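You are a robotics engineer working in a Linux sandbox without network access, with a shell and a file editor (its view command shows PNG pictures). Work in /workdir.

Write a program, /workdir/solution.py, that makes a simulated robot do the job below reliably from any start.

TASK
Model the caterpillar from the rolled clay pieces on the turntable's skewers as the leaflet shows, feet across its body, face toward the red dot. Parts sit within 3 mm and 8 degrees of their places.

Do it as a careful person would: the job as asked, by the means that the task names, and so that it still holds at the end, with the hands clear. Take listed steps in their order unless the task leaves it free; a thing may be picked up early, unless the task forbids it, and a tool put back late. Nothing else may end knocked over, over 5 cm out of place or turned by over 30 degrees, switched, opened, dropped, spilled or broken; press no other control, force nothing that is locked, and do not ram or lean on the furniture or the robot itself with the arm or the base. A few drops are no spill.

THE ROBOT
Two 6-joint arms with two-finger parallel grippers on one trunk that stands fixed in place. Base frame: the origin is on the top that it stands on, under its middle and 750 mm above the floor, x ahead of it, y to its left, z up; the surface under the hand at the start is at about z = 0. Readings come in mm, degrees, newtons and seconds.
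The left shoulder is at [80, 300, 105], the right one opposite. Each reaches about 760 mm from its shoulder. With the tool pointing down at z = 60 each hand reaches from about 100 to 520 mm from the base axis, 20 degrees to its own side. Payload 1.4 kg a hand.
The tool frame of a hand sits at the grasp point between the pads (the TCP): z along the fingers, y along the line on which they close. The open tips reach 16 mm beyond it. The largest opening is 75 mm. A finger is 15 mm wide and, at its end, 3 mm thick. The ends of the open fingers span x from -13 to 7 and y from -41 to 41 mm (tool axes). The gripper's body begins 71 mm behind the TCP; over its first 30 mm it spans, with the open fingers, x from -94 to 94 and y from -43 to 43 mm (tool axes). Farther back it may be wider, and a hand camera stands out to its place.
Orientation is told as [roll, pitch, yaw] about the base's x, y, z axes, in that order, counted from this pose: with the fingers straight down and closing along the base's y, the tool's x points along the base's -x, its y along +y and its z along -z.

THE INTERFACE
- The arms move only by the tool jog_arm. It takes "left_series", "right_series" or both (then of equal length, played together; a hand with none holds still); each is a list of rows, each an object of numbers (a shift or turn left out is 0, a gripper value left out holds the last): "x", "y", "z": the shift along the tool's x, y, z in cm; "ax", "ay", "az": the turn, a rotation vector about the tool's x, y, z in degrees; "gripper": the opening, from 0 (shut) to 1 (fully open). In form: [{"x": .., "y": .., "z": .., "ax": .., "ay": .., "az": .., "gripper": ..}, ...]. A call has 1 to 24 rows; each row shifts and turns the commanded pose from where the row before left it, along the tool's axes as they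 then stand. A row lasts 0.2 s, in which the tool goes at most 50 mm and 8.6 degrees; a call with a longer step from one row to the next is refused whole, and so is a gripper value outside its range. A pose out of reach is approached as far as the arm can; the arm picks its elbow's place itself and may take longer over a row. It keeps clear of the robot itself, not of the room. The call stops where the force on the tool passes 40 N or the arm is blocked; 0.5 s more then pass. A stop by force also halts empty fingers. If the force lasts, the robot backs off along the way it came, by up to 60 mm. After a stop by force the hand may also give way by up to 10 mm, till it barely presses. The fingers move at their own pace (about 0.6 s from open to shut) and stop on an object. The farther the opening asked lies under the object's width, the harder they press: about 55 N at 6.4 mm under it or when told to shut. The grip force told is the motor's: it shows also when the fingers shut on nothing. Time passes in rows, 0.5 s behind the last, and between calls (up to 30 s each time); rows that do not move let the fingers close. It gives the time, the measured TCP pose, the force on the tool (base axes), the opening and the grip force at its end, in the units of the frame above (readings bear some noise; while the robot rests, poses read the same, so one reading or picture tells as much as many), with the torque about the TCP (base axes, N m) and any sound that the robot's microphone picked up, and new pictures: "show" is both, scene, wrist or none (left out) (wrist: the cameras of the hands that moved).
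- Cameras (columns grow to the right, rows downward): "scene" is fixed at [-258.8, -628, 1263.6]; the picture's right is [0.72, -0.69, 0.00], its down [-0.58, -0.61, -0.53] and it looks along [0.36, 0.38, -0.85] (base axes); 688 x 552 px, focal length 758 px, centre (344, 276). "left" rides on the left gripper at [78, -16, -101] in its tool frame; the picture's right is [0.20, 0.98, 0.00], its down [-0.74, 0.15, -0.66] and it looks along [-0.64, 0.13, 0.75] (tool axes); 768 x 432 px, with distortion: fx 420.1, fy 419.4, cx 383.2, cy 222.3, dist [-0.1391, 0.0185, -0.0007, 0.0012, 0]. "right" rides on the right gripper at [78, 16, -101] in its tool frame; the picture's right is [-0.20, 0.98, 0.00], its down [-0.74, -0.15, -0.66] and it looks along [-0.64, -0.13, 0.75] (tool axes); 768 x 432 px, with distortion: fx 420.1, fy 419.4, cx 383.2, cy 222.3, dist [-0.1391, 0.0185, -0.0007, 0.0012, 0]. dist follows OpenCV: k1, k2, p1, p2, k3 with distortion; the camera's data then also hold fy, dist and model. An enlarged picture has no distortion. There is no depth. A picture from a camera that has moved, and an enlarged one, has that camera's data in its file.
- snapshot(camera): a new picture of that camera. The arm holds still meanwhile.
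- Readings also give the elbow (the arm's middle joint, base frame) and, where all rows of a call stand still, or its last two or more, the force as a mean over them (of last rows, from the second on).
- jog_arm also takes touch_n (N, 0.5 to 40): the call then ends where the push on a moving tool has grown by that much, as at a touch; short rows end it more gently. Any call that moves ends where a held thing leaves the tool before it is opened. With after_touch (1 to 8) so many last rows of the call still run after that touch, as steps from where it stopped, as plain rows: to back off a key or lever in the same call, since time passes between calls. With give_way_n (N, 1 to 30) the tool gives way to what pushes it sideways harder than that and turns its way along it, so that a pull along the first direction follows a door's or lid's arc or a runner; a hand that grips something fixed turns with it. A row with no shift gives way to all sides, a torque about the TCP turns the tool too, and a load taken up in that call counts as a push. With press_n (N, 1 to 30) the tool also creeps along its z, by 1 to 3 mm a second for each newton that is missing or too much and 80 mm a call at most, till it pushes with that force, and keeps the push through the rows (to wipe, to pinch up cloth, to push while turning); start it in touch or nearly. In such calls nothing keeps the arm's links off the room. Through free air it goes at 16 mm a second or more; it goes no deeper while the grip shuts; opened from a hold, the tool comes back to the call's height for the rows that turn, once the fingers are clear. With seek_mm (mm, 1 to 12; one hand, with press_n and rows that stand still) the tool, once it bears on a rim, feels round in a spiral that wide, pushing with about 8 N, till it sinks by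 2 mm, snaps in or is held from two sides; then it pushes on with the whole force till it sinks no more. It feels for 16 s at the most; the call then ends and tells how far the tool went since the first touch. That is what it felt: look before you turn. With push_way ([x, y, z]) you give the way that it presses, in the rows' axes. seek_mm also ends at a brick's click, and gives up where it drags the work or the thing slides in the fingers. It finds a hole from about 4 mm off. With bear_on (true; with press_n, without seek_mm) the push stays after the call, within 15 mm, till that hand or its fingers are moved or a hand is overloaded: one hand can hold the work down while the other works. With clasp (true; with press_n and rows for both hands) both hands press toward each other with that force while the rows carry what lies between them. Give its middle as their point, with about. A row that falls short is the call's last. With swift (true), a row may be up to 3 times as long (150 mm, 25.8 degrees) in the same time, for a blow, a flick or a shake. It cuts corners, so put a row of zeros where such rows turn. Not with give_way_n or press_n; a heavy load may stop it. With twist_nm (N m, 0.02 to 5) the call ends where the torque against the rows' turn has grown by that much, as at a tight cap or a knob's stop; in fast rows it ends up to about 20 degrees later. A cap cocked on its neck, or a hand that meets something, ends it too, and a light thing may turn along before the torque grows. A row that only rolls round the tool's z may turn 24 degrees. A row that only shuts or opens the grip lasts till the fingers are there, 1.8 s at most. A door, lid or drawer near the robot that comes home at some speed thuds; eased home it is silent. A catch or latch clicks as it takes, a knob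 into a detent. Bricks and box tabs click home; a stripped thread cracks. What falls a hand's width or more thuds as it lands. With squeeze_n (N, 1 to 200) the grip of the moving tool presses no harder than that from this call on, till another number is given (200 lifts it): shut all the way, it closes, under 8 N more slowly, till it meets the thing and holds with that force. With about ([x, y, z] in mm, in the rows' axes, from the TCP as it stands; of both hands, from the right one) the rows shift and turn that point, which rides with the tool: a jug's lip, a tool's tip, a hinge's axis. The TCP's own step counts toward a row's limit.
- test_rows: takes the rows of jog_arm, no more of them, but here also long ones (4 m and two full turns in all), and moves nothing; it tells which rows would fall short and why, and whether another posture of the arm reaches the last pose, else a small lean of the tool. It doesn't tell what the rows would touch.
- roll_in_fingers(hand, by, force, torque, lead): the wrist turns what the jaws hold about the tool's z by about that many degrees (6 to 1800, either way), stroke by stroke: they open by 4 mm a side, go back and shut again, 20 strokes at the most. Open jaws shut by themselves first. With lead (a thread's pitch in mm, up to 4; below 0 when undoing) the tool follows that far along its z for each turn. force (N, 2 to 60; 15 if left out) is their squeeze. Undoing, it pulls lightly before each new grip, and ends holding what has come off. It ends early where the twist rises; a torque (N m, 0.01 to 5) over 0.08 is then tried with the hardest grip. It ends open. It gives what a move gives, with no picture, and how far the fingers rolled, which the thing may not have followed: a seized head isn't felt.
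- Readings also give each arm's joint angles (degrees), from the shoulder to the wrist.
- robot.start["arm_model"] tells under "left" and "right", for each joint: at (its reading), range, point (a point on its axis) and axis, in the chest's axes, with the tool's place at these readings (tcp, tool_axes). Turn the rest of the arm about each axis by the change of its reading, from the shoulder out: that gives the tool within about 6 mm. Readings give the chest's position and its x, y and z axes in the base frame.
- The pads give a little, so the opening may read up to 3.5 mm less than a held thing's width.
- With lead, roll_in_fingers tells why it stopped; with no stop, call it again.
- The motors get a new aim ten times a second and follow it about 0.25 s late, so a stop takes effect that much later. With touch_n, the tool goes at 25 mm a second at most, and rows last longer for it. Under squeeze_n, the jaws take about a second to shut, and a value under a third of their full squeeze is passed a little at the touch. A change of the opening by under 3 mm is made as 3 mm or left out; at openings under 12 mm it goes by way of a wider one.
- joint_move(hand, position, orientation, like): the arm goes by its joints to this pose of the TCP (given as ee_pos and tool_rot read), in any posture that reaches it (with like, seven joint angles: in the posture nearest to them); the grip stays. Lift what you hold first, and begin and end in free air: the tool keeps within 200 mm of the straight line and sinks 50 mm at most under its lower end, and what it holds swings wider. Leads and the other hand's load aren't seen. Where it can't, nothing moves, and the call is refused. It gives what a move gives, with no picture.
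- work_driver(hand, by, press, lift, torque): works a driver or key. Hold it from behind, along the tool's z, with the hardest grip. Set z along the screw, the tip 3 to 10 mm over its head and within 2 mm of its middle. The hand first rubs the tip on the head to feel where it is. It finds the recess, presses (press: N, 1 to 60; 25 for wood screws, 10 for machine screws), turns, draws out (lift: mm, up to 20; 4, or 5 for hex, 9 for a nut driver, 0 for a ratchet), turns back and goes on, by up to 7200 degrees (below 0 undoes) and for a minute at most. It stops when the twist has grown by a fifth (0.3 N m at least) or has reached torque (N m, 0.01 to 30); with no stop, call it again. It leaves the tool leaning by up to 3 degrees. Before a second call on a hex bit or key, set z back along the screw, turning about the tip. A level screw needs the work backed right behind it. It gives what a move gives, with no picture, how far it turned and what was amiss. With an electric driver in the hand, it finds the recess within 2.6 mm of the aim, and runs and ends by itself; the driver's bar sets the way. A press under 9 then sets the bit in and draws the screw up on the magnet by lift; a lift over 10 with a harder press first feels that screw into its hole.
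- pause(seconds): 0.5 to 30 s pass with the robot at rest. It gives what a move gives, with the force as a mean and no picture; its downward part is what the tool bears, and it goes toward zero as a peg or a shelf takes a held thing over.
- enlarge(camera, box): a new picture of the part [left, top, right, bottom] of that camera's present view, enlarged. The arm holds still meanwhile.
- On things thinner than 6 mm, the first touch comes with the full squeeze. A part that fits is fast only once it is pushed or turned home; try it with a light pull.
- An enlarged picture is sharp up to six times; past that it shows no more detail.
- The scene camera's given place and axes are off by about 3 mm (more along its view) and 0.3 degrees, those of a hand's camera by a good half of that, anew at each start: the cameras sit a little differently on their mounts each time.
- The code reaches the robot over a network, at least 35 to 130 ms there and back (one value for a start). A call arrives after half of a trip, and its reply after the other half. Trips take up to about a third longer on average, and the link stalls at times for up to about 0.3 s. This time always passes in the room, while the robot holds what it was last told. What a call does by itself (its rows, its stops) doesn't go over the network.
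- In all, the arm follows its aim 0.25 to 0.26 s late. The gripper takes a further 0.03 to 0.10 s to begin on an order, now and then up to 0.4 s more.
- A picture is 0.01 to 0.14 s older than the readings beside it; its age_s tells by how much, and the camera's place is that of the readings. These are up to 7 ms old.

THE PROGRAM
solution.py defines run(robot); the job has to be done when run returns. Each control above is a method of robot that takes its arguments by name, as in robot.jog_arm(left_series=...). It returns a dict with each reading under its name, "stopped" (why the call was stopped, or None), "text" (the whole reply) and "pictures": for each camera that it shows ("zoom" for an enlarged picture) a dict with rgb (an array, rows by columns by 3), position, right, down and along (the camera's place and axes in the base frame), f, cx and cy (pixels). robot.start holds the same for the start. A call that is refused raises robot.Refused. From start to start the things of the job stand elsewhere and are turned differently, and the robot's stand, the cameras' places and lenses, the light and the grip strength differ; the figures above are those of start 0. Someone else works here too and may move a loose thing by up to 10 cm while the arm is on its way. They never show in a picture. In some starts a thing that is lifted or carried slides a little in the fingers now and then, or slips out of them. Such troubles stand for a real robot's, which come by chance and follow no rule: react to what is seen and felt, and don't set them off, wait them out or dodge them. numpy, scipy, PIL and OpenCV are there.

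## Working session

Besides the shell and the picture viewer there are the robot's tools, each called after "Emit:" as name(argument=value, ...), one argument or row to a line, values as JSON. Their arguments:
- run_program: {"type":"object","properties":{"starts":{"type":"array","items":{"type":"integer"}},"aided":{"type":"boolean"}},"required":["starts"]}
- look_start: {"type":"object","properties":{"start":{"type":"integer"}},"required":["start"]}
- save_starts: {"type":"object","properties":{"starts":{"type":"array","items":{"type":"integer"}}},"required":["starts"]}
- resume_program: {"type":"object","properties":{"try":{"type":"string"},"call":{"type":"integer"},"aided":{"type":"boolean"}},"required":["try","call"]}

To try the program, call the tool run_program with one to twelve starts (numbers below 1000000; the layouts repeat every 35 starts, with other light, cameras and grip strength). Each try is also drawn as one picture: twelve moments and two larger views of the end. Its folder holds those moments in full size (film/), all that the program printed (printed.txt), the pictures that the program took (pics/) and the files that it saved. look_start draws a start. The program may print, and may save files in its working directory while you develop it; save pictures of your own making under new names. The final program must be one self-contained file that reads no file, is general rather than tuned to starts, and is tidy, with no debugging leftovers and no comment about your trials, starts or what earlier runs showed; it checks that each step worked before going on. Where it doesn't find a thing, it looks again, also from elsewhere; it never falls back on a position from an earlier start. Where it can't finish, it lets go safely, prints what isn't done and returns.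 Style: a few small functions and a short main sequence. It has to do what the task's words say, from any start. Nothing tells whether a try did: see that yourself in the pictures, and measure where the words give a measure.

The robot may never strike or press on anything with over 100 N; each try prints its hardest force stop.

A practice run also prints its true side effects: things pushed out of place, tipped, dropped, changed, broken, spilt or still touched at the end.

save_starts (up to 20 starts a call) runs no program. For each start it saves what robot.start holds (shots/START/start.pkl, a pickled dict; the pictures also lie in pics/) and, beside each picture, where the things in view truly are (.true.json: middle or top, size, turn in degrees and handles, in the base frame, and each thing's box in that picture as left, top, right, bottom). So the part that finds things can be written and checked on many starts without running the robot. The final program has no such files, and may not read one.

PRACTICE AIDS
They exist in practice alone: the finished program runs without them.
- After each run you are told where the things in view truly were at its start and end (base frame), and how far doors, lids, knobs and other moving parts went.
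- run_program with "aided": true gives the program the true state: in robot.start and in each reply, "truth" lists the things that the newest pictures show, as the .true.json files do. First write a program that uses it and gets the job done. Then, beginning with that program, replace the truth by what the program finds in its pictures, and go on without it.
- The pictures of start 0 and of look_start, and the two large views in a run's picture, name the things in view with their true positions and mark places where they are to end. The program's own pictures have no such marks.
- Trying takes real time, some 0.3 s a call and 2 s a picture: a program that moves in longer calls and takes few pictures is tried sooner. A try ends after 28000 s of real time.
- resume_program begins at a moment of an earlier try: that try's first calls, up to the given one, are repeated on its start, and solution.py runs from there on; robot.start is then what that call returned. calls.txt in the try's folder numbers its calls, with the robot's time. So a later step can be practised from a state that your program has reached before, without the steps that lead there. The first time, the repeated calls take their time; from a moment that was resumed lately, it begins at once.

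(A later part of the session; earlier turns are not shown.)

```bash
cd /workdir && cat src/c_models.py src/d_arm.py
```

```text
# ---------------------------------------------------------------- the things
# Shapes serve for seeing them; beads, rows of (x, y, z, radius), for keeping clear of them.

def chain(start, end, radius, count):
    return np.c_[np.linspace(start, end, count), np.full(count, radius)]


def carry(T, beads):
    moved = apply(T, beads[:, :3])
    return np.concatenate([moved, np.broadcast_to(beads[:, 3:], moved.shape[:-1] + (1,))], -1)


def ring(radius, at, facing, spacing=1):
    return Shape(lathe([(radius, 0)], at), spacing, facing)


FINGER = np.array([(16, -5, 3), (-12, -29, 7), (-33, -46, 14), (-62, -94, 22)])  # z, back edge's x, thickness
HAND_BEADS = np.vstack([chain((-44, 0, -100), (-44, 0, -200), 34, 4), chain((-10, 0, -122), (60, 0, -114), 16, 4),
                        chain((88, -17, -110), (88, 17, -110), 20, 2), chain((-85, -25, -100), (-85, 25, -100), 16, 3)])


def hand_shapes(width):
    sections = [grid([back, 7], [width / 2, width / 2 + thick], [z]) for z, back, thick in FINGER]
    fingers = [Shape(np.vstack(pair) * [1, side, 1]) for pair in zip(sections, sections[1:]) for side in (1, -1)]
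    return fingers + [Shape(grid([-94, 9], np.array([-1, 1]) * max(56, width / 2 + 25), [-62, -95]))]


def hand_corners(width):
    z = np.array([16, 11, 5, -3, -12, -33, -62, -95])
    backs, thicks = (np.interp(-z, -FINGER[:, 0], FINGER[:, i]) for i in (1, 2))
    return np.vstack([grid([back, (back + 7) / 2, 7], np.outer([1, -1], [width / 2, width / 2 + thick]).ravel(), [h],
                           [(16 - h) / 20]) for h, back, thick in zip(z, backs, thicks)])


BOARD_TOP, TURNTABLE_TOP = 10, 46
WOOD = np.array([0.24, 0.39, 0.29])
DOT = np.array([0, -91.9, 0.2])
SKEWERS = np.array([(-57.7, -3.7, 92), (-7.7, 6.3, 66.9), (37.1, 2.2, 60.6), (75, -7.9, 54.6)])
TURNTABLE = [Shape(lathe([(111.2, -0.4)], count=360), 4, Z), ring(7.9, DOT, Z, 2.2),
             *[Shape(lathe([(2.35, 0), (2.35, h - 3), (1, h)], (x, y, 0), 24), 1.6) for x, y, h in SKEWERS]]
TURNTABLE_SOLID = Shape(lathe([(115, 0), (115, -36)], count=16))
SKEWER_BEADS = np.vstack([chain((x, y, 2), (x, y, h - 2), 2.6, int(h / 5)) for x, y, h in SKEWERS])
HOLDERS = [(29, -275, 0), (29, -335, 0)]
HOLDER_BEADS = np.vstack([np.c_[lathe([(6.5, 19.5)], at, 8), np.full(8, 5.5)] for at in HOLDERS])
BOARD = [Shape(grid([-160, 160], [-400, 400], [BOARD_TOP]), 10, Z),
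         *[ring(radius, np.add(at, 24 * Z), Z, 2) for at in HOLDERS for radius in (3, 11)]]
BOARD_SOLID = Shape(grid([-160, 160], [-400, 400], [0, BOARD_TOP]))
LEAFLET = [Shape([(0, -210, 0), (0, 210, 0), (145, 210, 265), (145, -210, 265)], 8, unit(np.array([-265, 0, 145])))]
LEAFLET_SOLID = Shape(np.vstack([grid([0, 193], [-210, 210], [0]), grid([138, 150], [-210, 210], [265])]))
WALL_SOLID = Shape(grid([205, 400], [-1500, 1500], [0, 1500]))
MAST_SOLIDS = [Shape(lathe([(49, 0), (49, 40), (44, 75)], count=16)),
               Shape(np.vstack([lathe([(26, 60)], count=12), lathe([(26, 600)], (-180, 0, 0), 12)]))]


class Kind:
    """A sort of part. Its origin is where the fingers pinch it, and its z axis runs up the hole."""

    def __init__(self, name, tint, foot, shapes, beads, tip_room, period=15):
        self.name, self.tint, self.foot, self.shapes, self.period = name, np.array(tint), foot, shapes, period
        self.beads = np.array(beads, float)
        self.radius = (norm(self.beads[:, :3]) + self.beads[:, 3]).max()
        self.girth, self.tip_room = min(self.radius, 2.5 * self.beads[0, 3]), tip_room
        self.solids = [shape for shape in shapes if shape.facing is None]
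        self.skin = np.vstack([shape.points[::3] for shape in self.solids])
        marks = [(shape.points.mean(0), shape) for shape in shapes if shape.facing is not None]
        self.circles = np.array([[*bead, 0, 0, 0] for bead in self.beads]
                                + [[*at, norm(shape.points - at).max(), *shape.facing] for at, shape in marks])

    def height(self, poses):
        """How far the part reaches below its origin."""
        return -(poses[..., 2, :3] @ self.skin.T).min(-1)

    def difference(self, A, B):
        """The angle between two attitudes, but for spins that make no odds."""
        spin = angle(A[..., :3, 1], B[..., :3, 1]) + self.period / 2
        return np.maximum(angle(A[..., :3, 2], B[..., :3, 2]), abs(spin % self.period - self.period / 2))


def funnel(height):
    way = np.sign(height)
    return [ring(5.05, (0, 0, height), way * Z), ring(3, (0, 0, height - 2 * way), way * Z)]


def top_hole(radius, x=0):
    rim = lathe([(3, 0)], (x, 0, 0))
    rim[:, 2] = np.sqrt(radius ** 2 - norm(rim) ** 2)
    return Shape(rim, 0.8, unit(rim.mean(0)))


def eyeball(azimuth):
    T = turn(Z, azimuth) @ turn(X, 70.5)
    return Shape(apply(T, lathe(oval(4.45, 2.6, 0), (0, 0, 25.1), 24)), 1, unit(T[:3, 2] + Z / 7))


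def ball(name, tint, radius, foot, marks, tip_room=8, period=15):
    shapes = [Shape(lathe(oval(radius, radius, -foot)), radius / 10), *funnel(-foot), *marks]
    return Kind(name, tint, foot, shapes, [(0, 0, 0, radius)], tip_room, period)


GREY = ball('grey ball', (0.09, 0.13, 0.37), 25, 23.1, [top_hole(25)])
RED = ball('red ball', (0.57, 0.3, 0.28), 23, 21.1, [top_hole(23)])
CREAM = ball('cream ball', (0.05, 0.15, 0.45), 20, 17.2, [top_hole(20)])
BROWN = ball('brown ball', (0.34, 0.24, 0.22), 17, 14.4, [top_hole(17)])
BOBBLE = ball('bobble', (0.23, 0.87, 0.38), 10.5, 7.8, [], 3.5)
HEAD = ball('head', (-0.13, 0.51, 0.36), 26, 24, [top_hole(26, 12.5), top_hole(26, -12.5), eyeball(25), eyeball(-25)], 8, 360)
COLLAR = Kind('collar', (-0.49, -0.17, 0.31), 5.5,
              [Shape(lathe([(14.5 + r, z) for r, z in oval(5.5, 5.5)]), 2), *funnel(5.5), *funnel(-5.5)],
              np.c_[lathe([(14.5, 0)], count=12), np.full(12, 5.5)], 2.5)
FEET = Kind('feet', (0.02, -0.02, 0.2), 6.5,
            [Shape(lathe([(9.4, 6.5), (9.8, 6.1), (9.8, -6.1), (9.4, -6.5)])), ring(9.6, (0, 0, 6.5), Z, 3),
             ring(3, (0, 0, 6.5), Z), ring(9.6, (0, 0, -6.5), -Z, 3), *funnel(-6.5),
             *[Shape(lathe(oval(9.45, 7.45, -5.45), (0, y, -1.05))) for y in (17.45, -17.45)],
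             *[ring(6.45, (0, y, -6.5), -Z, 2) for y in (17.45, -17.45)]],
            [(0, 17.5, -1, 9), (0, 0, 0, 9.8), (0, -17.5, -1, 9)], 3.5, 180)
FEELER = Kind('feeler', (0.75, 0.19, 0.27), 37.9,
              [Shape(lathe(oval(8.4, 8.4))), Shape(lathe([(2.45, -7), (2.45, -34.9), (1, -37.9)]), 0.8)],
              np.vstack([[(0, 0, 0, 8.4)], chain((0, 0, -13), (0, 0, -35.3), 2.45, 6)]), 4.5)
KINDS = [FEET, GREY, RED, CREAM, BROWN, BOBBLE, COLLAR, HEAD, FEELER]


class Part:
    """A part and its pose: in the room if loose, in the tool if held, on the turntable if built in."""

    def __init__(self, kind, place, score=1):
        self.kind, self.pose, self.score = kind, place, score

    def examined(self):
        return self.score == 1

    def beads(self):
        return carry(self.pose, self.kind.beads if self.examined() else np.array([[0, 0, 0, self.kind.girth]]))


class Seat:
    """Where a part belongs on the turntable, and by how much it is then threaded on."""

    def __init__(self, kind, place, depth):
        self.kind, self.pose, self.depth = kind, pose(place), depth


def skewered(kind, skewer, bottom):
    x, y, tip = SKEWERS[skewer]
    return Seat(kind, (x, y, bottom + kind.foot), tip - bottom)


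SEATS = [*[skewered(FEET, i, 0) for i in range(4)],
         *[skewered(kind, i, 13) for i, kind in enumerate([GREY, RED, CREAM, BROWN])],
         skewered(BOBBLE, 1, 56.7), skewered(BOBBLE, 2, 49.8), skewered(BOBBLE, 3, 43.9),
         skewered(COLLAR, 0, 60.8), skewered(HEAD, 0, 71.8),
         *[Seat(FEELER, (SKEWERS[0, 0] + x, SKEWERS[0, 1], 144), 12) for x in (-12.5, 12.5)]]


# ---------------------------------------------------------------- the arms

class Trouble(Exception):
    """A step did not work out; looking again and another attempt may help."""


class OutOfReach(Trouble):
    """No posture was found for a step."""


class Stopped(Trouble):
    """A move ended early."""


class Lost(Trouble):
    """Things are not where they were: the table has to be surveyed again."""


# How far the readings may be off: the arm's base, its joints' zeros, their sag per N m, the camera's mount.
DOUBTS = np.r_[30, 30, 1.5, 0.5, 0.7, 5, 0.6, 0.6, 2, 2, 2, 0.02, 0.1, 0.3, 0.6, 5, 1.7, 1.7, 1.7, 0.17, 0.17, 0.17]
PLAY = np.array([0.6, 0.6, 0.4, 0.1, 0.1, 0.15])
CLEAR_RAY = unit(np.array([0, -0.27, 1]))  # the part of a hand camera's view that lies clear of the fingers


def camera_pose(shot):
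    return pose(shot['position'], np.transpose([shot['right'], shot['down'], shot['along']]))


class Arm:
    """One arm, moved in true poses: it learns from the turntable's looks how its readings are off."""

    def __init__(self, robot, side):
        self.robot, self.side, self.reply = robot, side, robot.start
        self.lens = robot.start['pictures'][side]
        self.given_mount = inv(self.reading()) @ camera_pose(self.lens)
        self.load = None
        self.forget()

    def forget(self):
        self.errors, self.doubt, self.cast = np.zeros(len(DOUBTS)), np.diag(DOUBTS ** 2), 0

    def reading(self):
        axes = Rotation.from_euler('xyz', self.reply[self.side + '_tool_rot'], degrees=True).as_matrix()
        return pose(self.reply[self.side + '_ee_pos'], axes) @ DOWN

    def width(self):
        return self.reply[self.side + '_gripper_width']

    def holds(self):
        return self.width() > 8

    def base(self):
        return BASES[self.side] @ twist(self.errors[..., :6])

    def mount(self):
        return self.given_mount @ twist(self.errors[..., 16:])

    def joint_errors(self, q):
        return np.insert(self.errors[..., 6:11] + self.errors[..., 11:16] * gravity_torques(q)[1:], 0, 0, -1)

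    def joints(self):
        q = backward(BASES[self.side], self.reading())
        return q + self.joint_errors(q)

    def tool(self):
        return forward(self.base(), self.joints())

    def eye(self):
        return self.tool() @ self.mount()

    def room(self, q):
        return joint_room(q - np.r_[0, self.errors[6:11]])

    def learn(self, fit, truth):
        """A Kalman step from a thing that was seen at fit.pose and stands at truth; False if that cannot be."""
        seen, start, count = inv(self.eye()) @ fit.pose, self.errors, len(DOUBTS)
        noise = np.linalg.inv(fit.certainty) + np.diag(PLAY ** 2)
        for _ in range(3):
            errors = self.errors
            self.errors = errors + np.vstack([np.zeros(count), np.eye(count) * 1e-3])
            misses = untwist(inv(truth) @ self.eye() @ seen)
            slopes = (misses[1:] - misses[0]).T / 1e-3
            miss = misses[0] + slopes @ (start - errors)
            spread = slopes @ self.doubt @ slopes.T + noise
            gain = self.doubt @ slopes.T @ np.linalg.inv(spread)
            self.errors = start - gain @ miss
        if miss @ np.linalg.solve(spread, miss) > 8 ** 2:
            self.errors = start
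            return False
        self.doubt = self.doubt - gain @ slopes @ self.doubt
        return True

    def jog(self, rows, **options):
        self.reply = self.robot.jog_arm(**{self.side + '_series': rows}, **options)
        if self.reply['stopped']:
            raise Stopped(f"the {self.side} arm stopped: {self.reply['stopped']}")

    def follow(self, path, step=35, **options):
        """Go through true joint angles that begin at the present ones."""
        poses = forward(BASES[self.side], np.array([q - self.joint_errors(q - self.joint_errors(q)) for q in path]))
        poses[0] = self.reading()
        steps = untwist(inv(poses[:-1]) @ poses[1:])
        time = np.r_[0, np.cumsum(np.maximum(norm(steps[:, :3]) / step, norm(steps[:, 3:]) / 7) + 1e-9)]
        index, share = np.divmod(np.interp(np.linspace(0, time[-1], int(time[-1]) + 2), time, range(len(poses))), 1)
        index = index.astype(int)
        poses = poses[index] @ twist(np.vstack([steps, np.zeros(6)])[index] * share[:, None])
        rows = [dict(zip(('x', 'y', 'z', 'ax', 'ay', 'az'), (row / [10, 10, 10, 1, 1, 1]).tolist()))
                for row in untwist(inv(poses[:-1]) @ poses[1:])]
        for first in range(0, len(rows), 24):
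            self.jog(rows[first:first + 24], **options)

    def straight(self, goal, within=np.inf, step=15, **options):
        """Go in a straight line, then take up what the soft joints leave of the way."""
        for attempt in range(6):
            start = self.tool()
            way = untwist(inv(start) @ goal)
            if attempt and norm(way[:3]) < within:
                return
            path = backward(self.base(), start @ twist(np.linspace(0, way, 2 + int(norm(way[:3]) / 10))))
            if self.room(path[-1]) < -2:
                raise OutOfReach(f'the {self.side} arm cannot reach there')
            self.follow(path, step, **options)

    def grip(self, width):
        self.jog([{'gripper': float(np.clip(width / 75, 0, 1))}], squeeze_n=5)

    def look(self, point=None, radius=40):
        """A picture of the whole view, or one enlarged to show so many mm round a point."""
        size = np.array(self.lens['rgb'].shape[1::-1])
        middle = half = size / 2
        if point is not None:
            seen = apply(inv(self.eye()), point)
            flat = seen[:2] / seen[2]
            middle = flat * np.polyval([*self.lens['dist'][1::-1], 1], flat @ flat) * self.lens['f']
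            half = half * np.clip(radius * self.lens['f'] / seen[2] / half[1], 1 / 6, 1)
            middle = np.clip(middle + [self.lens['cx'], self.lens['cy']], half, size - half)
        box = np.r_[middle - half, middle + half].round().astype(int).tolist()
        shot = self.robot.enlarge(camera=self.side, box=box)['pictures']['zoom']
        picture = Picture(shot, self.eye(), [(hand_shapes(self.width()), self.tool())], self.cast)
        return picture.behind(self.load.kind.solids, self.tool() @ self.load.pose) if self.load and point is None else picture
```

```bash
cd /workdir && cat src/e_room.py src/f_find.py src/g_survey.py
```

```text
# ---------------------------------------------------------------- what stands where, and moving among it

TURNS = np.arange(0, 360, 15)
SLANTS = np.arange(-45, 46, 15)
PITCHES = np.arange(-180, 180, 10)
ATTITUDES = turn(Z, TURNS)[:, None, None] @ turn(X, SLANTS)[:, None] @ turn(Y, PITCHES) @ DOWN


def arm_beads(links):
    return np.concatenate([carry(links[2], chain((40, 0, 50), (245, 0, 60), 42, 5)),
                           carry(links[3], chain((0, 0, -74), (85, 0, -74), 36, 3))], -2)


def shoulder_beads(links):
    return np.concatenate([carry(links[0], chain((0, 0, -80), (10, 0, 0), 56, 3)),
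                           carry(links[1], chain((0, 0, 60), (0, 0, 240), 40, 5))], -2)


def bead_gaps(a, b):
    return (norm(a[..., :, None, :3] - b[..., None, :, :3]) - a[..., :, None, 3] - b[..., None, :, 3]).min((-1, -2))


def overlook(arm, yaw=70):
    """A high posture that looks down on the table; at this yaw it is out of the other arm's way."""
    side = 1 if arm.side == 'left' else -1
    return np.array([yaw * side, 0, 65, 84, -30 * side, 110 * side], float)


class Room:
    def __init__(self, robot):
        self.arms = [Arm(robot, side) for side in BASES]
        self.turntable = self.board = self.leaflet = self.busy = None
        self.loose, self.built, self.unseen = [], [], []

    def solids(self):
        mast = pose(np.mean([arm.base()[:3, 3] for arm in self.arms], 0) - [60, 0, 105])
        standing = [(TURNTABLE_SOLID, self.turntable), (BOARD_SOLID, self.board), (LEAFLET_SOLID, self.leaflet),
                    (WALL_SOLID, self.leaflet), *[(solid, mast) for solid in MAST_SOLIDS]]
        return [(solid, T) for solid, T in standing if T is not None]

    def floor(self, points):
        on_board = (abs(apply(inv(self.board), points)[..., :2]) < [160, 400]).all(-1)
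        return np.where(norm(points[..., :2] - self.turntable[:2, 3]) < 112, TURNTABLE_TOP, BOARD_TOP * on_board)

    def model(self):
        """The shapes of the turntable with what is built on it."""
        return TURNTABLE + [Shape(apply(part.pose, shape.points), 2.5) for part in self.built for shape in part.kind.solids]

    def beads(self, arm, but):
        other = self.arms[arm is self.arms[0]]
        links = link_poses(other.base(), overlook(other))
        beads = [arm_beads(links), shoulder_beads(links), carry(links[-1] @ TOOL, HAND_BEADS)]
        beads += [part.beads() for part in self.loose if part is not but]
        if self.board is not None:
            beads.append(carry(self.board, HOLDER_BEADS))
        if self.turntable is not None:
            beads += [carry(self.turntable, b) for b in [SKEWER_BEADS] + [part.beads() for part in self.built]]
        return np.vstack(beads)

    def sees(self, picture, points):
        """Which points neither the furniture, the model nor the robot hides."""
        eye, shown = picture.pose[:3, 3], picture.shows(points)
        for solid, T in self.solids():
            shown &= ~solid.hides(apply(inv(T), eye), apply(inv(T), points), -1)
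        beads = np.vstack([shoulder_beads(link_poses(arm.base(), arm.joints())) for arm in self.arms]
                          + [carry(self.turntable, part.beads()) for part in self.built])
        rays = unit(points - eye)[:, None]
        along = (rays * (beads[:, :3] - eye)).sum(-1).clip(0, norm(points - eye)[:, None])
        return shown & (norm(eye + rays * along[..., None] - beads[:, :3]) > beads[:, 3]).all(1)

    def clearances(self, arm, q, width, but=None, load=None):
        """For each posture, the room left toward the large solids and toward the small things."""
        links = link_poses(arm.base(), q)
        tools, beads = links[-1] @ TOOL, self.beads(arm, but)
        hand = carry(tools, HAND_BEADS if load is None else np.vstack([HAND_BEADS, load.beads()]))
        limbs = np.concatenate([hand, arm_beads(links)], 1) + [0, 0, 0, 6]
        points = np.concatenate([limbs, carry(tools, hand_corners(width))], 1)
        large = np.min([points[..., 2]] + [solid.distance(apply(inv(T), points[..., :3])) for solid, T in self.solids()], 0)
        large = np.minimum((large - points[..., 3]).min(1), bead_gaps(hand, shoulder_beads(links)) - 10)
        seen = apply(inv(tools), beads[:, :3])
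        small = (np.min([shape.distance(seen) for shape in hand_shapes(width)], 0) - beads[:, 3]).min(1)
        return large, np.minimum(small, bead_gaps(limbs, beads))

    def costs(self, arm, tools, width, wanted, but=None, load=None):
        """How awkward the tool poses are: infinite out of reach or where anything is touched."""
        q = backward(arm.base(), tools)
        room = arm.room(q)
        costs, fine = np.full(room.shape, np.inf), (room > 2) & (tools[..., 2, 2] < -0.2)
        if fine.any():
            left = np.array(self.clearances(arm, q[fine], width, but, load)) / np.reshape(wanted, (-1, 1))
            tight = np.where(left > 0.1, 10 * (1 - left.clip(max=1)) ** 2, np.inf).sum(0)
            costs[fine] = tight + (1 - room[fine].clip(max=12) / 12) ** 2 * 3 + (1 - q[fine, 2].clip(max=50) / 50) * 6
        return costs

    def travel(self, arm, goal):
        """Go to joint angles by a short way that keeps well clear."""
        if self.busy not in (arm, None):
            self.travel(self.busy, overlook(self.busy))
        self.busy, start, count = arm, arm.joints(), 120
        shares = DICE.uniform([0, 0.6], [0.4, 1], (count, 2))[..., None]
        lifts = DICE.uniform([-8, -45, -30, -15, 0, 0], [8, 0, 20, 15, 0, 0], (count, 2, 6))
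        vias = start + (goal - start) * shares + lifts * np.linspace(0, 1.2, count)[:, None, None]
        vias = vias.clip(np.minimum(LOWEST + 6, np.minimum(start, goal)), np.maximum(HIGHEST - 6, np.maximum(start, goal)))
        paths = np.concatenate([np.linspace(start, vias[:, 0], 10, False), np.linspace(vias[:, 0], vias[:, 1], 24, False),
                                np.linspace(vias[:, 1], goal, 10)]).swapaxes(0, 1)
        for paths in (paths[:1], paths):
            left = np.min(self.clearances(arm, paths.reshape(-1, 6), arm.width(), load=arm.load), 0).reshape(len(paths), -1)
            if left.min() > 45:
                break
        tools = forward(arm.base(), paths)
        lengths = np.add(*gap(tools[:, :-1], tools[:, 1:]))
        best = np.argmin((lengths * (1 + 60 * (1 - left[:, 1:].clip(max=45) / 45) ** 3)).sum(1) + 3000 * (left[:, 1:].min(1) < 3))
        if left[best].min() < min(0, left[best, 0] - 1):
            raise OutOfReach(f'no free way for the {arm.side} arm')
        arm.follow(paths[best])

    def viewpoints(self, arm, point, distance, direction=Z):
        """Joint angles that show a point from that far, with their costs; best seen from the direction."""
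        tools = ATTITUDES[:, :, abs(PITCHES) <= 60].reshape(-1, 4, 4)
        eyes = tools @ arm.mount()
        rays = eyes[:, :3, :3] @ CLEAR_RAY
        tools = pose(point - distance * rays - eyes[:, :3, 3]) @ tools
        q = backward(arm.base(), tools)
        costs = self.costs(arm, tools, arm.width(), 45, load=arm.load)
        return q, costs + (angle(-rays, direction) / 13) ** 2 + abs(q - arm.joints()).max(1) / 60

    def view(self, point, distances, direction=Z):
        """Bring the camera that is best placed for it to one of the distances from a point; gives its arm."""
        options = [(costs.min() + rank + 3 * (arm is not self.busy), arm, q[costs.argmin()])
                   for arm in self.arms for rank, distance in enumerate(distances)
                   for q, costs in [self.viewpoints(arm, point, distance, direction)]]
        cost, arm, q = min(options, key=lambda option: option[0])
        if np.isinf(cost):
            raise OutOfReach(f'no view of {point.round()}')
        self.travel(arm, q)
        return arm


# ---------------------------------------------------------------- recognising parts

SPOKES = np.float32(lathe([(1, 0)], count=12)[:, :2])


def rims(picture, centres, facings):
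    """The pixels of some circles' middles, and their twelve spokes in pixels per mm."""
    u, middles = unit(np.cross(facings, [1e-3, 2e-3, 1])), picture.pixels(centres)
    axes = np.stack([picture.pixels(centres + way) - middles for way in (u, np.cross(facings, u))], -2)
    return np.float32(middles[..., None, :]), SPOKES @ np.float32(axes)


def rim_contrast(colours, middles, spokes, radii, band):
    change = norm(sample(colours, middles + spokes * (radii - band)) - sample(colours, middles + spokes * (radii + band)))
    return change / (change + 8)


def circle_scores(picture, colours, kind, poses):
    circles, count = kind.circles, len(kind.beads)
    centres, radii = apply(poses, circles[:, :3]), circles[:, 3]
    sights = unit(picture.pose[:3, 3] - centres)
    facings = np.concatenate([sights[:, :count], circles[count:, 4:] @ poses[:, :3, :3].swapaxes(1, 2)], 1)
    found = rim_contrast(colours, *rims(picture, centres, facings), np.float32(radii[:, None, None]), 1.2)
    found[:, count:] = np.minimum(found, np.roll(found, 6, -1))[:, count:]
    shown = (((facings * sights).sum(-1) - 0.25) * 3).clip(0, 1)
    shown[:, 1:count] = norm(np.cross(np.diff(centres[:, :count], axis=1), sights[:, 1:count])) / norm(np.diff(circles[:count, :3], axis=0))
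    return (found.mean(-1) - 0.4 + 0.15 * shown) * shown @ np.sqrt(radii)


def mark_swaps(kind, count):
    """Random turns that bring one of the part's marks to the place of another, or spin it on the spot."""
    ways = unit(np.vstack([Z, kind.circles[len(kind.beads):, :3]]))
    frames = turn(Z, np.degrees(np.arctan2(ways[:, 1], ways[:, 0]))) @ turn(Y, angle(ways, Z))
    return DICE.choice(frames, count) @ turn(Z, DICE.uniform(0, 360, count)) @ inv(DICE.choice(frames, count))


def likely_poses(picture, kind, guess, spread):
    """A few distinct poses at which the part's circles meet edges, found by breeding random ones."""
    colours = cv2.GaussianBlur(picture.lab, (0, 0), 0.4 * picture.scale(guess[:3, 3]))
    spread = np.r_[spread, spread[-1], spread[-1]]
    poses = guess @ twist(DICE.normal(0, spread, (2000, 6)))
    for generation in range(8):
        scores = circle_scores(picture, colours, kind, poses) - 0.02 * norm(untwist(inv(guess) @ poses) / spread) ** 2
        parents = []
        while len(parents) < 20 and len(poses):
            parents.append(poses[scores.argmax()])
            other = kind.difference(poses, parents[-1]) > 20
            poses, scores = poses[other], scores[other]
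        sizes = np.exp(DICE.uniform(np.log([0.15, 1.5]), np.log([3, 25]), (len(parents), 60, 2)))
        steps = DICE.normal(0, np.repeat(sizes, 3, -1))
        steps[:, 0] = 0
        poses = (np.array(parents)[:, None] @ twist(steps)).reshape(-1, 4, 4)
        if generation == 1:
            fresh = guess @ twist(DICE.normal(0, spread, (int(40 * spread[3]), 6)))
            poses = np.vstack([poses, pose(parents[0][:3, 3], fresh[:, :3, :3])])
        if generation in (3, 4):
            poses = np.vstack([poses, parents[0] @ mark_swaps(kind, int(20 * spread[3]))])
    return parents


def recognise(picture, kind, guess, spread):
    """The best fit of a part that lies within the spread (three shifts and an angle) of the guess."""
    reaches = np.rint(picture.scale(guess[:3, 3]) * np.array([2.5, 1.6, 1, 0.8, 0.8])).clip(min=4)
    known = spread[-1] < 40

    def refined(starts):
        return [Fit([picture], kind.shapes, guess if known else T, [*spread[:3], *[min(spread[-1], 25)] * 3], reaches, T)
                for T in starts]

    def merit(fit):
        return fit.score - 2 * (kind.difference(fit.pose, guess) / spread[-1]) ** 2

    best = max(refined(likely_poses(picture, kind, guess, spread)[:3 if known else 8]), key=merit)
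    rivals = [pose(best.pose[:3, 3], guess[:3, :3]), slide(picture, kind.shapes, guess, 2 * reaches[0]), best.pose]
    if not known:
        rivals += [best.pose @ turn(Y, by) for by in (90, 180, 270)] + [best.pose @ turn(Z, 180)]
    return max([best] + refined(rivals), key=merit)


# ---------------------------------------------------------------- surveying the table

def whiteness(picture):
    return cv2.GaussianBlur(np.float32(picture.rgb.min(-1)) / 255, (0, 0), 2)


def woodiness(picture):
    return np.float32(np.exp(-(norm(picture.tints - WOOD) / 0.25) ** 2))


def locate(pictures, face, shade, middle, spread):
    """The level pose (x, y, z, yaw), within a spread round a middle, where a flat face most stands out by its shade."""
    corners = face.points[cv2.convexHull(np.float32(face.points[:, :2]), returnPoints=False)[:, 0]]
    rim = np.linspace(corners, np.roll(corners, 1, 0), 8, False).swapaxes(0, 1).reshape(-1, 3)
    rim, centre = rim[::len(rim) // 32], corners.mean(0)
    pairs = np.vstack([centre + (rim - centre) * (1 + side * band) for side in (-1, 1) for band in (0.03, 0.1, 0.25)])
    shades = []
    for picture in pictures:
        height, width = picture.rgb.shape[:2]
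        rays = picture.rays(grid(np.arange(0, height, 4), np.arange(0, width, 4))[:, ::-1])
        shown = np.uint8(picture.shows(picture.pose[:3, 3] + 250 * rays)).reshape(-1, (width + 3) // 4)
        shades.append(np.where(cv2.resize(cv2.erode(shown, None), (width, height)), shade(picture), np.nan))
    bounds = np.subtract(middle, spread), np.add(middle, spread)
    tried = DICE.uniform(*bounds, (2500, 4))
    for step in (30, 15, 8, 4, 2, 0):
        poses = pose(tried[:, :3]) @ turn(Z, tried[:, 3])
        seen = [sample(image, picture.pixels(apply(poses, pairs))) for picture, image in zip(pictures, shades)]
        order = np.argsort(-np.nansum(np.subtract(*np.split(np.array(seen), 2, -1)), (0, 2)))
        tried = DICE.normal(np.repeat(tried[order[:10]], 30, 0), step * np.array([1, 1, 0, 0.25])).clip(*bounds)
    return poses[order[0]]


def spot_turntable(room, picture):
    disc = locate([picture], TURNTABLE[0], whiteness, [375, -50, TURNTABLE_TOP, 0], [225, 450, 0, 0])
    disc = Fit([picture], TURNTABLE[:1], disc, [20, 4], (20, 12, 8, 5)).pose
    turned, dot = disc @ turn(Z, np.arange(0, 360, 3)), (TURNTABLE[1].points[::8] + 2 * DOT) / 3
    redness = sample(picture.lab, picture.pixels(apply(turned, dot)))[..., 1].mean(1)
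    return Fit([picture], room.model(), turned[redness.argmax()], [20, 6])


def find_turntable(room, arm):
    for yaw in (-35, -15, -55, 5, -75, 25):
        room.travel(arm, overlook(arm, yaw))
        fit = spot_turntable(room, arm.look())
        if fit.quality > 0.65 and fit.marks == 2 and fit.hits.sum() > 150:
            return fit
    raise Trouble(f'the {arm.side} camera finds no turntable')


def level(T):
    return pose([T[0, 3], T[1, 3], TURNTABLE_TOP]) @ turn(Z, np.degrees(np.arctan2(T[1, 0], T[0, 0])))


def varied_views(room, arm, count):
    """Postures that differ widely and show the turntable, in an order that keeps the way short."""
    options = [room.viewpoints(arm, apply(room.turntable, 20 * Z), distance) for distance in (270, 340, 410)]
    postures, costs = map(np.concatenate, zip(*options))
    postures, costs = postures[costs < costs.min() + 7], costs[costs < costs.min() + 7]
    chosen = [arm.joints()]
    for _ in range(count):
        novelty = np.min([norm((postures - q) * [1, 1, 1, 1.5, 1.2, 0.6]) for q in chosen], 0)
        chosen.append(postures[np.argmax(novelty - 4 * costs)])
    del chosen[0]
    while chosen:
        yield chosen.pop(np.argmin([abs(q - arm.joints()).max() for q in chosen]))


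def calibrate(room, arm):
    """Learn from views of the turntable how the arm's readings and its camera's colours are off."""
    arm.forget()
    fit = find_turntable(room, arm)
    if room.turntable is None:
        room.turntable = level(fit.pose)
        room.leaflet = pose(room.turntable[:3, 3] * [1, 1, 0] + 140 * X)  # to be kept clear of till it is found
    arm.learn(fit, room.turntable)
    wood, tints = apply(room.turntable, lathe([(140, BOARD_TOP - TURNTABLE_TOP)])), []
    for q in varied_views(room, arm, 8):
        room.travel(arm, q)
        picture = arm.look()
        fit = max((Fit([picture], room.model(), slide(picture, TURNTABLE, room.turntable, reach), [20, 6])
                   for reach in (15, 45)), key=lambda fit: fit.score)
        if fit.quality > 0.65 and arm.learn(fit, room.turntable):
            tints.append(sample(picture.tints, picture.pixels(wood[room.sees(picture, wood)])))
    if len(tints) < 6:
        raise Trouble(f'too few good views of the turntable for the {arm.side} arm')
    arm.cast = np.median(np.vstack(tints), 0) - WOOD


def disc_scores(picture, kind, centres):
    """How much a round thing of the kind's size and tint shows at each of the centres."""
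    scores, radius = np.zeros(len(centres)), 19 if kind is COLLAR else kind.beads[0, 3]
    slack = 0.08 + norm(kind.tint[:2]) / 6
    likely = norm(sample(picture.tints, picture.pixels(centres)) - kind.tint) < 0.2 + slack
    sights = unit(picture.pose[:3, 3] - centres[likely])
    middles, spokes = rims(picture, centres[likely], unit(sights + 5 * Z) if kind is COLLAR else sights)
    edge = np.sort(rim_contrast(picture.lab, middles, spokes, radius, 1.9), 1)[:, :8].mean(1)
    off_tint = np.sort(norm(sample(picture.tints, middles + spokes * 0.65 * radius) - kind.tint), 1)[:, 8]
    scores[likely] = edge - 2 * (off_tint - slack).clip(min=0) - 0.2 * off_tint
    return scores


def spot_parts(room, picture):
    eye, xs, ys = picture.pose[:3, 3], np.arange(0, 760, 2.0), np.arange(-800, 700, 2.0)
    floor, parts = grid(xs, ys, [0.0]), []
    pixels = picture.pixels(floor)
    in_view = (norm(floor - eye) < 700) & ((pixels > 0) & (pixels < picture.rgb.shape[1::-1])).all(1)
    floor[in_view, 2] = room.floor(floor[in_view])
    for kind in KINDS:
        centres, scores = floor + min(kind.foot, kind.beads[0, 3]) * Z, np.zeros(len(floor), np.float32)
        scores[in_view] = disc_scores(picture, kind, centres[in_view]).clip(min=0)
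        scores = scores.reshape(len(xs), -1)
        if kind is FEET:
            discs, toes = cv2.dilate(scores, None), np.rint(lathe([(8.75, 0)], count=36)[:18, :2]).astype(int)
            pairs = np.max([np.minimum(np.roll(discs, toe, (0, 1)), np.roll(discs, -toe, (0, 1))) for toe in toes], 0)
            scores = 0.7 * pairs + 0.5 * np.minimum(scores, 2 * pairs)
        peaks = np.flatnonzero((scores > 0.3) & (scores == cv2.dilate(scores, np.ones((9, 9)))))
        peaks = peaks[room.sees(picture, centres[peaks] + 3 * Z)
                      & (LEAFLET_SOLID.distance(apply(inv(room.leaflet), centres[peaks])) > 0.7 * kind.girth)
                      & (norm(np.cross(unit(centres[peaks] - eye), apply(room.turntable, DOT) - eye)) > 8)]
        parts += [Part(kind, pose(centres[i]), scores.flat[i] - norm(centres[i] - eye) / 5000) for i in peaks]
    return parts


def best_parts(room, parts):
    """The likeliest of some sightings: no two on one spot, and no doubtful ones beyond the number yet to be used."""
    held, kept = [arm.load for arm in room.arms if arm.load], []
    for part in sorted(parts, key=lambda part: -part.score):
        needed = sum(seat.kind is part.kind for seat in SEATS) > sum(p.kind is part.kind for p in kept + held + room.built)
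        if (needed or part.score > 0.52) and all(
                norm(part.pose[:2, 3] - other.pose[:2, 3]) > 0.6 * (part.kind.girth + other.kind.girth) for other in kept):
            kept.append(part)
    return kept


def notice(room, picture):
    """Bring the list of loose parts, and of places not yet seen, up to date with a picture."""
    eye, spotted = picture.pose[:3, 3], spot_parts(room, picture)

    def outdated(part):
        place = part.pose[:3, 3]
        if part.examined() and any(p.kind is part.kind and norm(p.pose[:2, 3] - place[:2]) < 8 for p in spotted):
            return False
        return (norm(eye - place) < 350 and angle(eye - place, Z) < 40
                and room.sees(picture, lathe([(part.kind.girth, 3)], place, 8)).all())

    room.loose = best_parts(room, [part for part in room.loose if not outdated(part)] + spotted)
    seen = np.all([room.sees(picture, room.unseen + way) for way in lathe([(25, 0)], count=4)], 0)
    room.unseen = room.unseen[~seen | (norm(room.unseen - eye) > 550)]


def place_furniture(room, pictures):
    """Find the board under the turntable and the leaflet behind it."""
    flat, (x, y) = [9, 9, 0.01, 0.01, 0.01, 2], room.turntable[:2, 3]
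    board = locate(pictures, BOARD[0], woodiness, [x, y, 0, 0], [110, 150, 0, 45])
    room.board = Fit(pictures, BOARD, board, flat, (12, 8, 6, 4)).pose
    pictures = [picture.behind([TURNTABLE_SOLID], room.turntable) for picture in pictures]
    leaflet = locate(pictures, LEAFLET[0], whiteness, [room.board[0, 3] + 220, y, 0, 0], [80, 150, 0, 15])
    room.leaflet = Fit(pictures, LEAFLET, leaflet, flat, (16, 12, 8, 6)).pose


def survey(room):
    """Sweep both cameras over the table and note afresh what lies where."""
    pictures = []
    for arm in sorted(room.arms, key=lambda arm: arm is not room.busy):
        for yaw in (-70, -35, 0, 35, 70):
            room.travel(arm, overlook(arm, yaw))
            pictures.append(arm.look())
    place_furniture(room, pictures)
    room.loose, room.unseen = [], grid(np.arange(40, 700, 30), np.arange(-730, 560, 30), [20])
    room.unseen[:, 2] += room.floor(room.unseen).astype(int)
    for picture in pictures:
        notice(room, picture)


def search(room, kind):
    """Look closely at the places that have not been seen well, till a part of the kind shows."""
    while not any(part.kind is kind for part in room.loose):
        if not len(room.unseen):
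            raise Lost(f'no {kind.name} is to be seen')
        nearby = norm(room.unseen[:, None] - room.unseen) < 100
        best = np.argmax(nearby.sum(1) - norm(room.unseen - room.turntable[:3, 3]) / 15)
        point, room.unseen = room.unseen[best], room.unseen[norm(room.unseen - room.unseen[best]) > 50]
        with suppress(OutOfReach):
            notice(room, room.view(point, (300, 400)).look())
```

```bash
cd /workdir && cat src/h_plan.py src/y_dev.py
```

```text
# ---------------------------------------------------------------- choosing grips and ways

OPEN, APPROACH, HOVER, DETOUR = 10, 45, 35, 25


def raised(T, by):
    return pose(by * Z) @ T


def withdrawn(tools, by=APPROACH):
    return tools @ pose(-by * Z)


def pinching(kind, tools):
    """The tool poses that bring their origins between the fingertips, toward the edge that is lower."""
    x = 1 - 3 * np.clip(2 * tools[..., 2, 0], -1, 1)
    return tools @ pose(-np.multiply.outer(x, X) - (16 - kind.tip_room) * Z)


def grip_widths(kind):
    """The width pinched at each of the grid's attitudes in a part's frame; infinite where the pads would not hold."""
    across = ATTITUDES[:, :, :1, :3, 1]
    widths = np.ceil(2 * abs(across @ kind.skin.T).max(-1))
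    firm = abs(across[..., 2]) * widths / 2 < max(min(kind.foot, kind.beads[0, 3]) - 6, 0.1)
    if kind is FEET:
        firm &= abs(across).max(-1) > 0.99
    if kind is HEAD:
        firm &= (abs(across @ unit(kind.circles[1:, :3]).T) < 0.9).all(-1)
    return np.broadcast_to(np.where(firm, widths, np.inf), ATTITUDES.shape[:3])


def way_costs(room, arm, stations, widths, but=None):
    """How awkward it is to pass through some tool poses with the fingers opened round these widths."""
    widths = np.broadcast_to(widths, stations[0].shape[:-2])
    costs = np.where(np.isfinite(widths), 0, np.inf)
    for tools in stations:
        for width in np.unique(widths[np.isfinite(costs)]):
            chosen = np.isfinite(costs) & (widths == width)
            costs[chosen] = np.maximum(costs[chosen], room.costs(arm, tools[chosen], width + OPEN, (3, 8), but))
    return costs


def seating_costs(room, arm, seat, tools, widths):
    """For the tool poses at a seat: their costs, and how far short of it the part is best let go."""
    eyes = (tools @ arm.mount())[..., :3, 3] - (room.turntable @ seat.pose)[:3, 3]
    sight = ((angle(eyes, Z) - 38) / (7 if seat.kind is FEELER else 14)) ** 2
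    widths = np.where(sight < 10, widths, np.inf)
    above = way_costs(room, arm, [raised(tools, seat.depth + HOVER), raised(tools, seat.depth)], widths)
    widths, heights = np.where(np.isfinite(above), widths, np.inf), np.minimum([2, 9, 18], seat.depth / 2)
    costs = np.array([way_costs(room, arm, [raised(tools, h), withdrawn(raised(tools, h))], widths) + h / 2 for h in heights])
    return np.maximum(above, costs.min(0)) + sight, heights[costs.argmin(0)]


def onward_costs(room, seat):
    """For each arm and each grip of the grid, the cost of bringing the part to its seat in that grip."""
    kind, onward = seat.kind, {}
    for arm in room.arms:
        tools = room.turntable @ seat.pose @ pinching(kind, ATTITUDES)
        costs = seating_costs(room, arm, seat, tools, grip_widths(kind))[0]
        spins = 360 // kind.period
        onward[arm] = np.tile(costs.reshape(spins, -1, *costs.shape[1:]).min(0), (spins, 1, 1))
    return onward


def with_detour(onward):
    """A grip that cannot seat the part still serves to set it down more upright, or within the other arm's reach."""
    tilts = (angle(ATTITUDES[..., :3, 2], -Z) - 40).clip(min=0)
    return {arm: np.minimum(costs, DETOUR + tilts / 5) for arm, costs in onward.items()}


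def best_grasp(room, part, onward):
    """The cost, arm, tool pose and pinched width of the best way to take a part."""
    tools, options = pinching(part.kind, part.pose @ ATTITUDES), []
    for arm, costs in onward.items():
        widths = np.where(np.isfinite(costs), grip_widths(part.kind), np.inf)
        costs = costs + way_costs(room, arm, [tools, withdrawn(tools), raised(tools, APPROACH)], widths, part)
        costs = costs + DICE.uniform(0, 0.5, costs.shape) + (arm is not room.busy)
        best = np.unravel_index(costs.argmin(), costs.shape)
        options.append((costs[best], arm, tools[best], widths[best]))
    return min(options, key=lambda option: option[0])


def best_seating(room, arm, seat):
    """The tool pose at which the load would sit on its seat and the height to let go at, or None."""
    tools = room.turntable @ seat.pose @ turn(Z, np.arange(0, 360, seat.kind.period)) @ inv(arm.load.pose)
    costs, heights = seating_costs(room, arm, seat, tools, arm.width())
    return (tools[costs.argmin()], heights[costs.argmin()]) if costs.min() < DETOUR + 10 else None


def best_rest(room, arm, onward):
    """The tool pose for setting the load down on a free bit of the board, where it is then best taken again."""
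    kind, beads = arm.load.kind, room.beads(arm, None)
    spots = apply(room.board, grid(np.arange(-115, 116, 10), np.arange(-350, 351, 10), [BOARD_TOP]))
    free = np.minimum((norm(spots[:, None] - beads[:, :3]) - beads[:, 3]).min(1), norm(spots - room.turntable[:3, 3]) - 118)
    taker = min(onward, key=lambda other: onward[other].min())
    far = np.max([norm(spots - other.base()[:3, 3]) for other in (arm, taker)], 0)
    costs = np.where(free > kind.radius + 12, (90 - free.clip(max=90)) / 10 + (far - 400).clip(min=0) / 25, np.inf)
    chosen = DICE.choice(np.argsort(costs)[:150], 4000)
    attitudes = DICE.choice(ATTITUDES[:, abs(SLANTS) <= 30][:, :, abs(PITCHES) <= 60].reshape(-1, 4, 4), 4000)
    poses = pose(axes=(attitudes @ arm.load.pose)[:, :3, :3])
    heights = kind.height(poses)
    poses[:, :3, 3] = spots[chosen] + np.outer(heights, Z)
    tools = poses @ inv(arm.load.pose)
    costs = (costs[chosen] + heights - heights.min() + angle(poses[:, :3, 2], Z) / 5
             + way_costs(room, arm, [raised(tools, 1), withdrawn(tools), raised(tools, APPROACH)], arm.width()))
    if np.isinf(costs.min()):
        raise OutOfReach(f'no free place to set the {kind.name} down')
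    best = min(np.argsort(costs)[:16], key=lambda i: costs[i] + min(
        best_grasp(room, Part(kind, settled(room, kind, poses[i])), onward)[0], DETOUR + 10))
    return raised(tools[best], 1)


def settled(room, kind, T):
    """A seen pose with what must hold for a part at rest; a spin that makes no odds brings its y axis level."""
    if kind is COLLAR and T[2, 2] < 0:
        T = T @ turn(X, 180)
    spin, tilt = np.degrees(np.arctan2(T[2, 1], T[2, 0])), angle(T[:3, 2], Z)
    T = T @ turn(Z, spin)
    if tilt < (50 if kind is BOBBLE else 6):
        T = T @ turn(Y, tilt)
    if kind.period > 15:
        T = T @ turn(Z, -spin)
    floors = np.array([0, BOARD_TOP, TURNTABLE_TOP]) - (T[2, 3] - kind.height(T))
    sink = floors[abs(floors).argmin()]
    return raised(T, sink * (abs(sink) < 3.5))

import pickle,time,sys,traceback
np.set_printoptions(precision=1,suppress=True,linewidth=200)
LOG=[];DEV={'t':0,'calls':0,'room':None,'truth':None}
NAMES={'pair of clay feet':FEET,'grey clay ball':GREY,'red clay ball':RED,'cream clay ball':CREAM,'brown clay ball':BROWN,'yellow clay bobble':BOBBLE,'blue clay collar':COLLAR,'green clay head':HEAD,'red clay feeler':FEELER}
_file=open('dev.txt','w')
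def note(*a): print(f"[{DEV['calls']} t{DEV['t']:.0f} v{len(LOG)}]",*a,file=_file,flush=True)
class Spy:
    def __init__(s,robot): s.robot=robot;s.start=robot.start;s.Refused=robot.Refused
    def __getattr__(s,name):
        def call(**k):
            r=getattr(s.robot,name)(**k);DEV['calls']+=1;DEV['t']=r.get('t',DEV['t'])
            if r.get('pictures'): DEV['truth']=r.get('truth')
            if r.get('stopped'): note('STOP',r['stopped'])
            if 'sound' in r.get('text','').lower(): note('SOUND',[l for l in r['text'].split('\n') if 'sound' in l.lower()])
            return r
        return call
_look=Arm.look
def look(arm,point=None,radius=40):
    pic=_look(arm,point,radius);fr=sys._getframe(1);tag=fr.f_code.co_name
    if tag=='look_again': tag=fr.f_back.f_code.co_name
    f=f'v{len(LOG):03d}_{tag}.jpg';room=DEV['room']
    LOG.append(dict(file=f,tag=tag,f=pic.f,cx=pic.centre[0],cy=pic.centre[1],eye=pic.pose,tool=arm.tool(),width=arm.width(),side=arm.side,truth=DEV['truth'],reading=arm.reading(),point=point,cast=arm.cast,call=DEV['calls'],
        load=arm.load and (arm.load.kind.name,arm.load.pose.copy()),turntable=room.turntable,board=room.board,leaflet=room.leaflet,built=len(room.built),loose=[(p.kind.name,p.pose,p.score) for p in room.loose],errors=[a.errors for a in room.arms],fits=[]))
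    cv2.imwrite(f,pic.rgb[:,:,::-1],[cv2.IMWRITE_JPEG_QUALITY,97,cv2.IMWRITE_JPEG_SAMPLING_FACTOR,cv2.IMWRITE_JPEG_SAMPLING_FACTOR_444])
    if len(LOG)%10==0: pickle.dump(LOG,open('log.pkl','wb'))
    return pic
Arm.look=look
_init=Room.__init__
def init(s,robot): _init(s,robot);DEV['room']=s
Room.__init__=init
_recognise=recognise
def recognise(picture,kind,guess,spread):
    fit=_recognise(picture,kind,guess,spread);LOG[-1]['fits'].append((kind.name,guess,spread,fit.pose,fit.quality,fit.marks))
    T=[t for t in DEV['truth'] or [] if NAMES.get(t['name']) is kind];t=min(T,key=lambda t:norm(t['centre']-fit.pose[:3,3]),default=None)
    note('  ',LOG[-1]['tag'],kind.name,f'q{fit.quality:.2f} m{fit.marks} at',fit.pose[:3,3],f'tilt {angle(fit.pose[:3,2],Z):.0f} moved',(fit.pose-guess)[:3,3],f'{kind.difference(fit.pose,guess):.1f}',*(('true',t['centre'],t['tilt'],t['yaw']) if t else ()))
    return fit
_straight=Arm.straight
def straight(arm,goal,within=np.inf,**k):
    n=DEV['calls']
    try: return _straight(arm,goal,within,**k)
    finally:
        if within<100: note('      straight',within,DEV['calls']-n,'err',(arm.tool()-goal)[:3,3],f'{gap(arm.tool(),goal)[1]:.1f}deg F',np.array(arm.reply[arm.side+'_wrist_force']),arm.width())
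Arm.straight=straight
def spy(name,show):
    f=globals()[name]
    def g(*a,**k):
        try: r=f(*a,**k)
        except Trouble as e: note(name,'TROUBLE',type(e).__name__,e);raise
        s=show(r,*a)
        if s: note(name,*s)
        return r
    globals()[name]=g
def att(T): return f'pitch {np.degrees(np.arcsin(T[2,0])):.0f} slant {np.degrees(np.arcsin(T[2,1])):.0f}'
spy('best_grasp',lambda r,room,part,on:sys._getframe(2).f_code.co_name=='approach' and (part.kind.name,f'{r[0]:.1f}',r[1].side,att(r[2]),r[3]))
spy('best_seating',lambda r,*a:(att(r[0]),r[1]) if r else ('none',))
spy('best_rest',lambda r,room,arm,on:(r[:3,3],att(r),f'tilt {angle((r@arm.load.pose)[:3,2],Z):.0f}'))
spy('sight_turntable',lambda r,room,arm:(untwist(inv(room.turntable)@r),))
spy('calibrate',lambda r,room,arm:(arm.side,arm.errors,arm.cast*100))
spy('survey',lambda r,room:(len(room.loose),*[f'{p.kind.name[:5]} {p.score:.2f} {p.pose[:2,3].astype(int)}' for p in room.loose]))
spy('inspect',lambda r,room,seat:(seat.kind.name,untwist(inv(r[1])@r[0].pose) if r[0] else None))
spy('build',lambda r,room,seat:(seat.kind.name,'DONE',f'cpu {time.process_time():.0f}'))
for _n in ('recover','examine','approach','grasp','thread_on','straighten','search','fetch'): spy(_n,lambda *a:None)
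_run=run
def run(robot):
    try: _run(Spy(robot))
    except Exception: note(traceback.format_exc());print(traceback.format_exc()[-600:])
    pickle.dump(LOG,open('log.pkl','wb'));print('built',len(DEV['room'].built),'t',DEV['t'],'calls',DEV['calls'],'pics',len(LOG))
```

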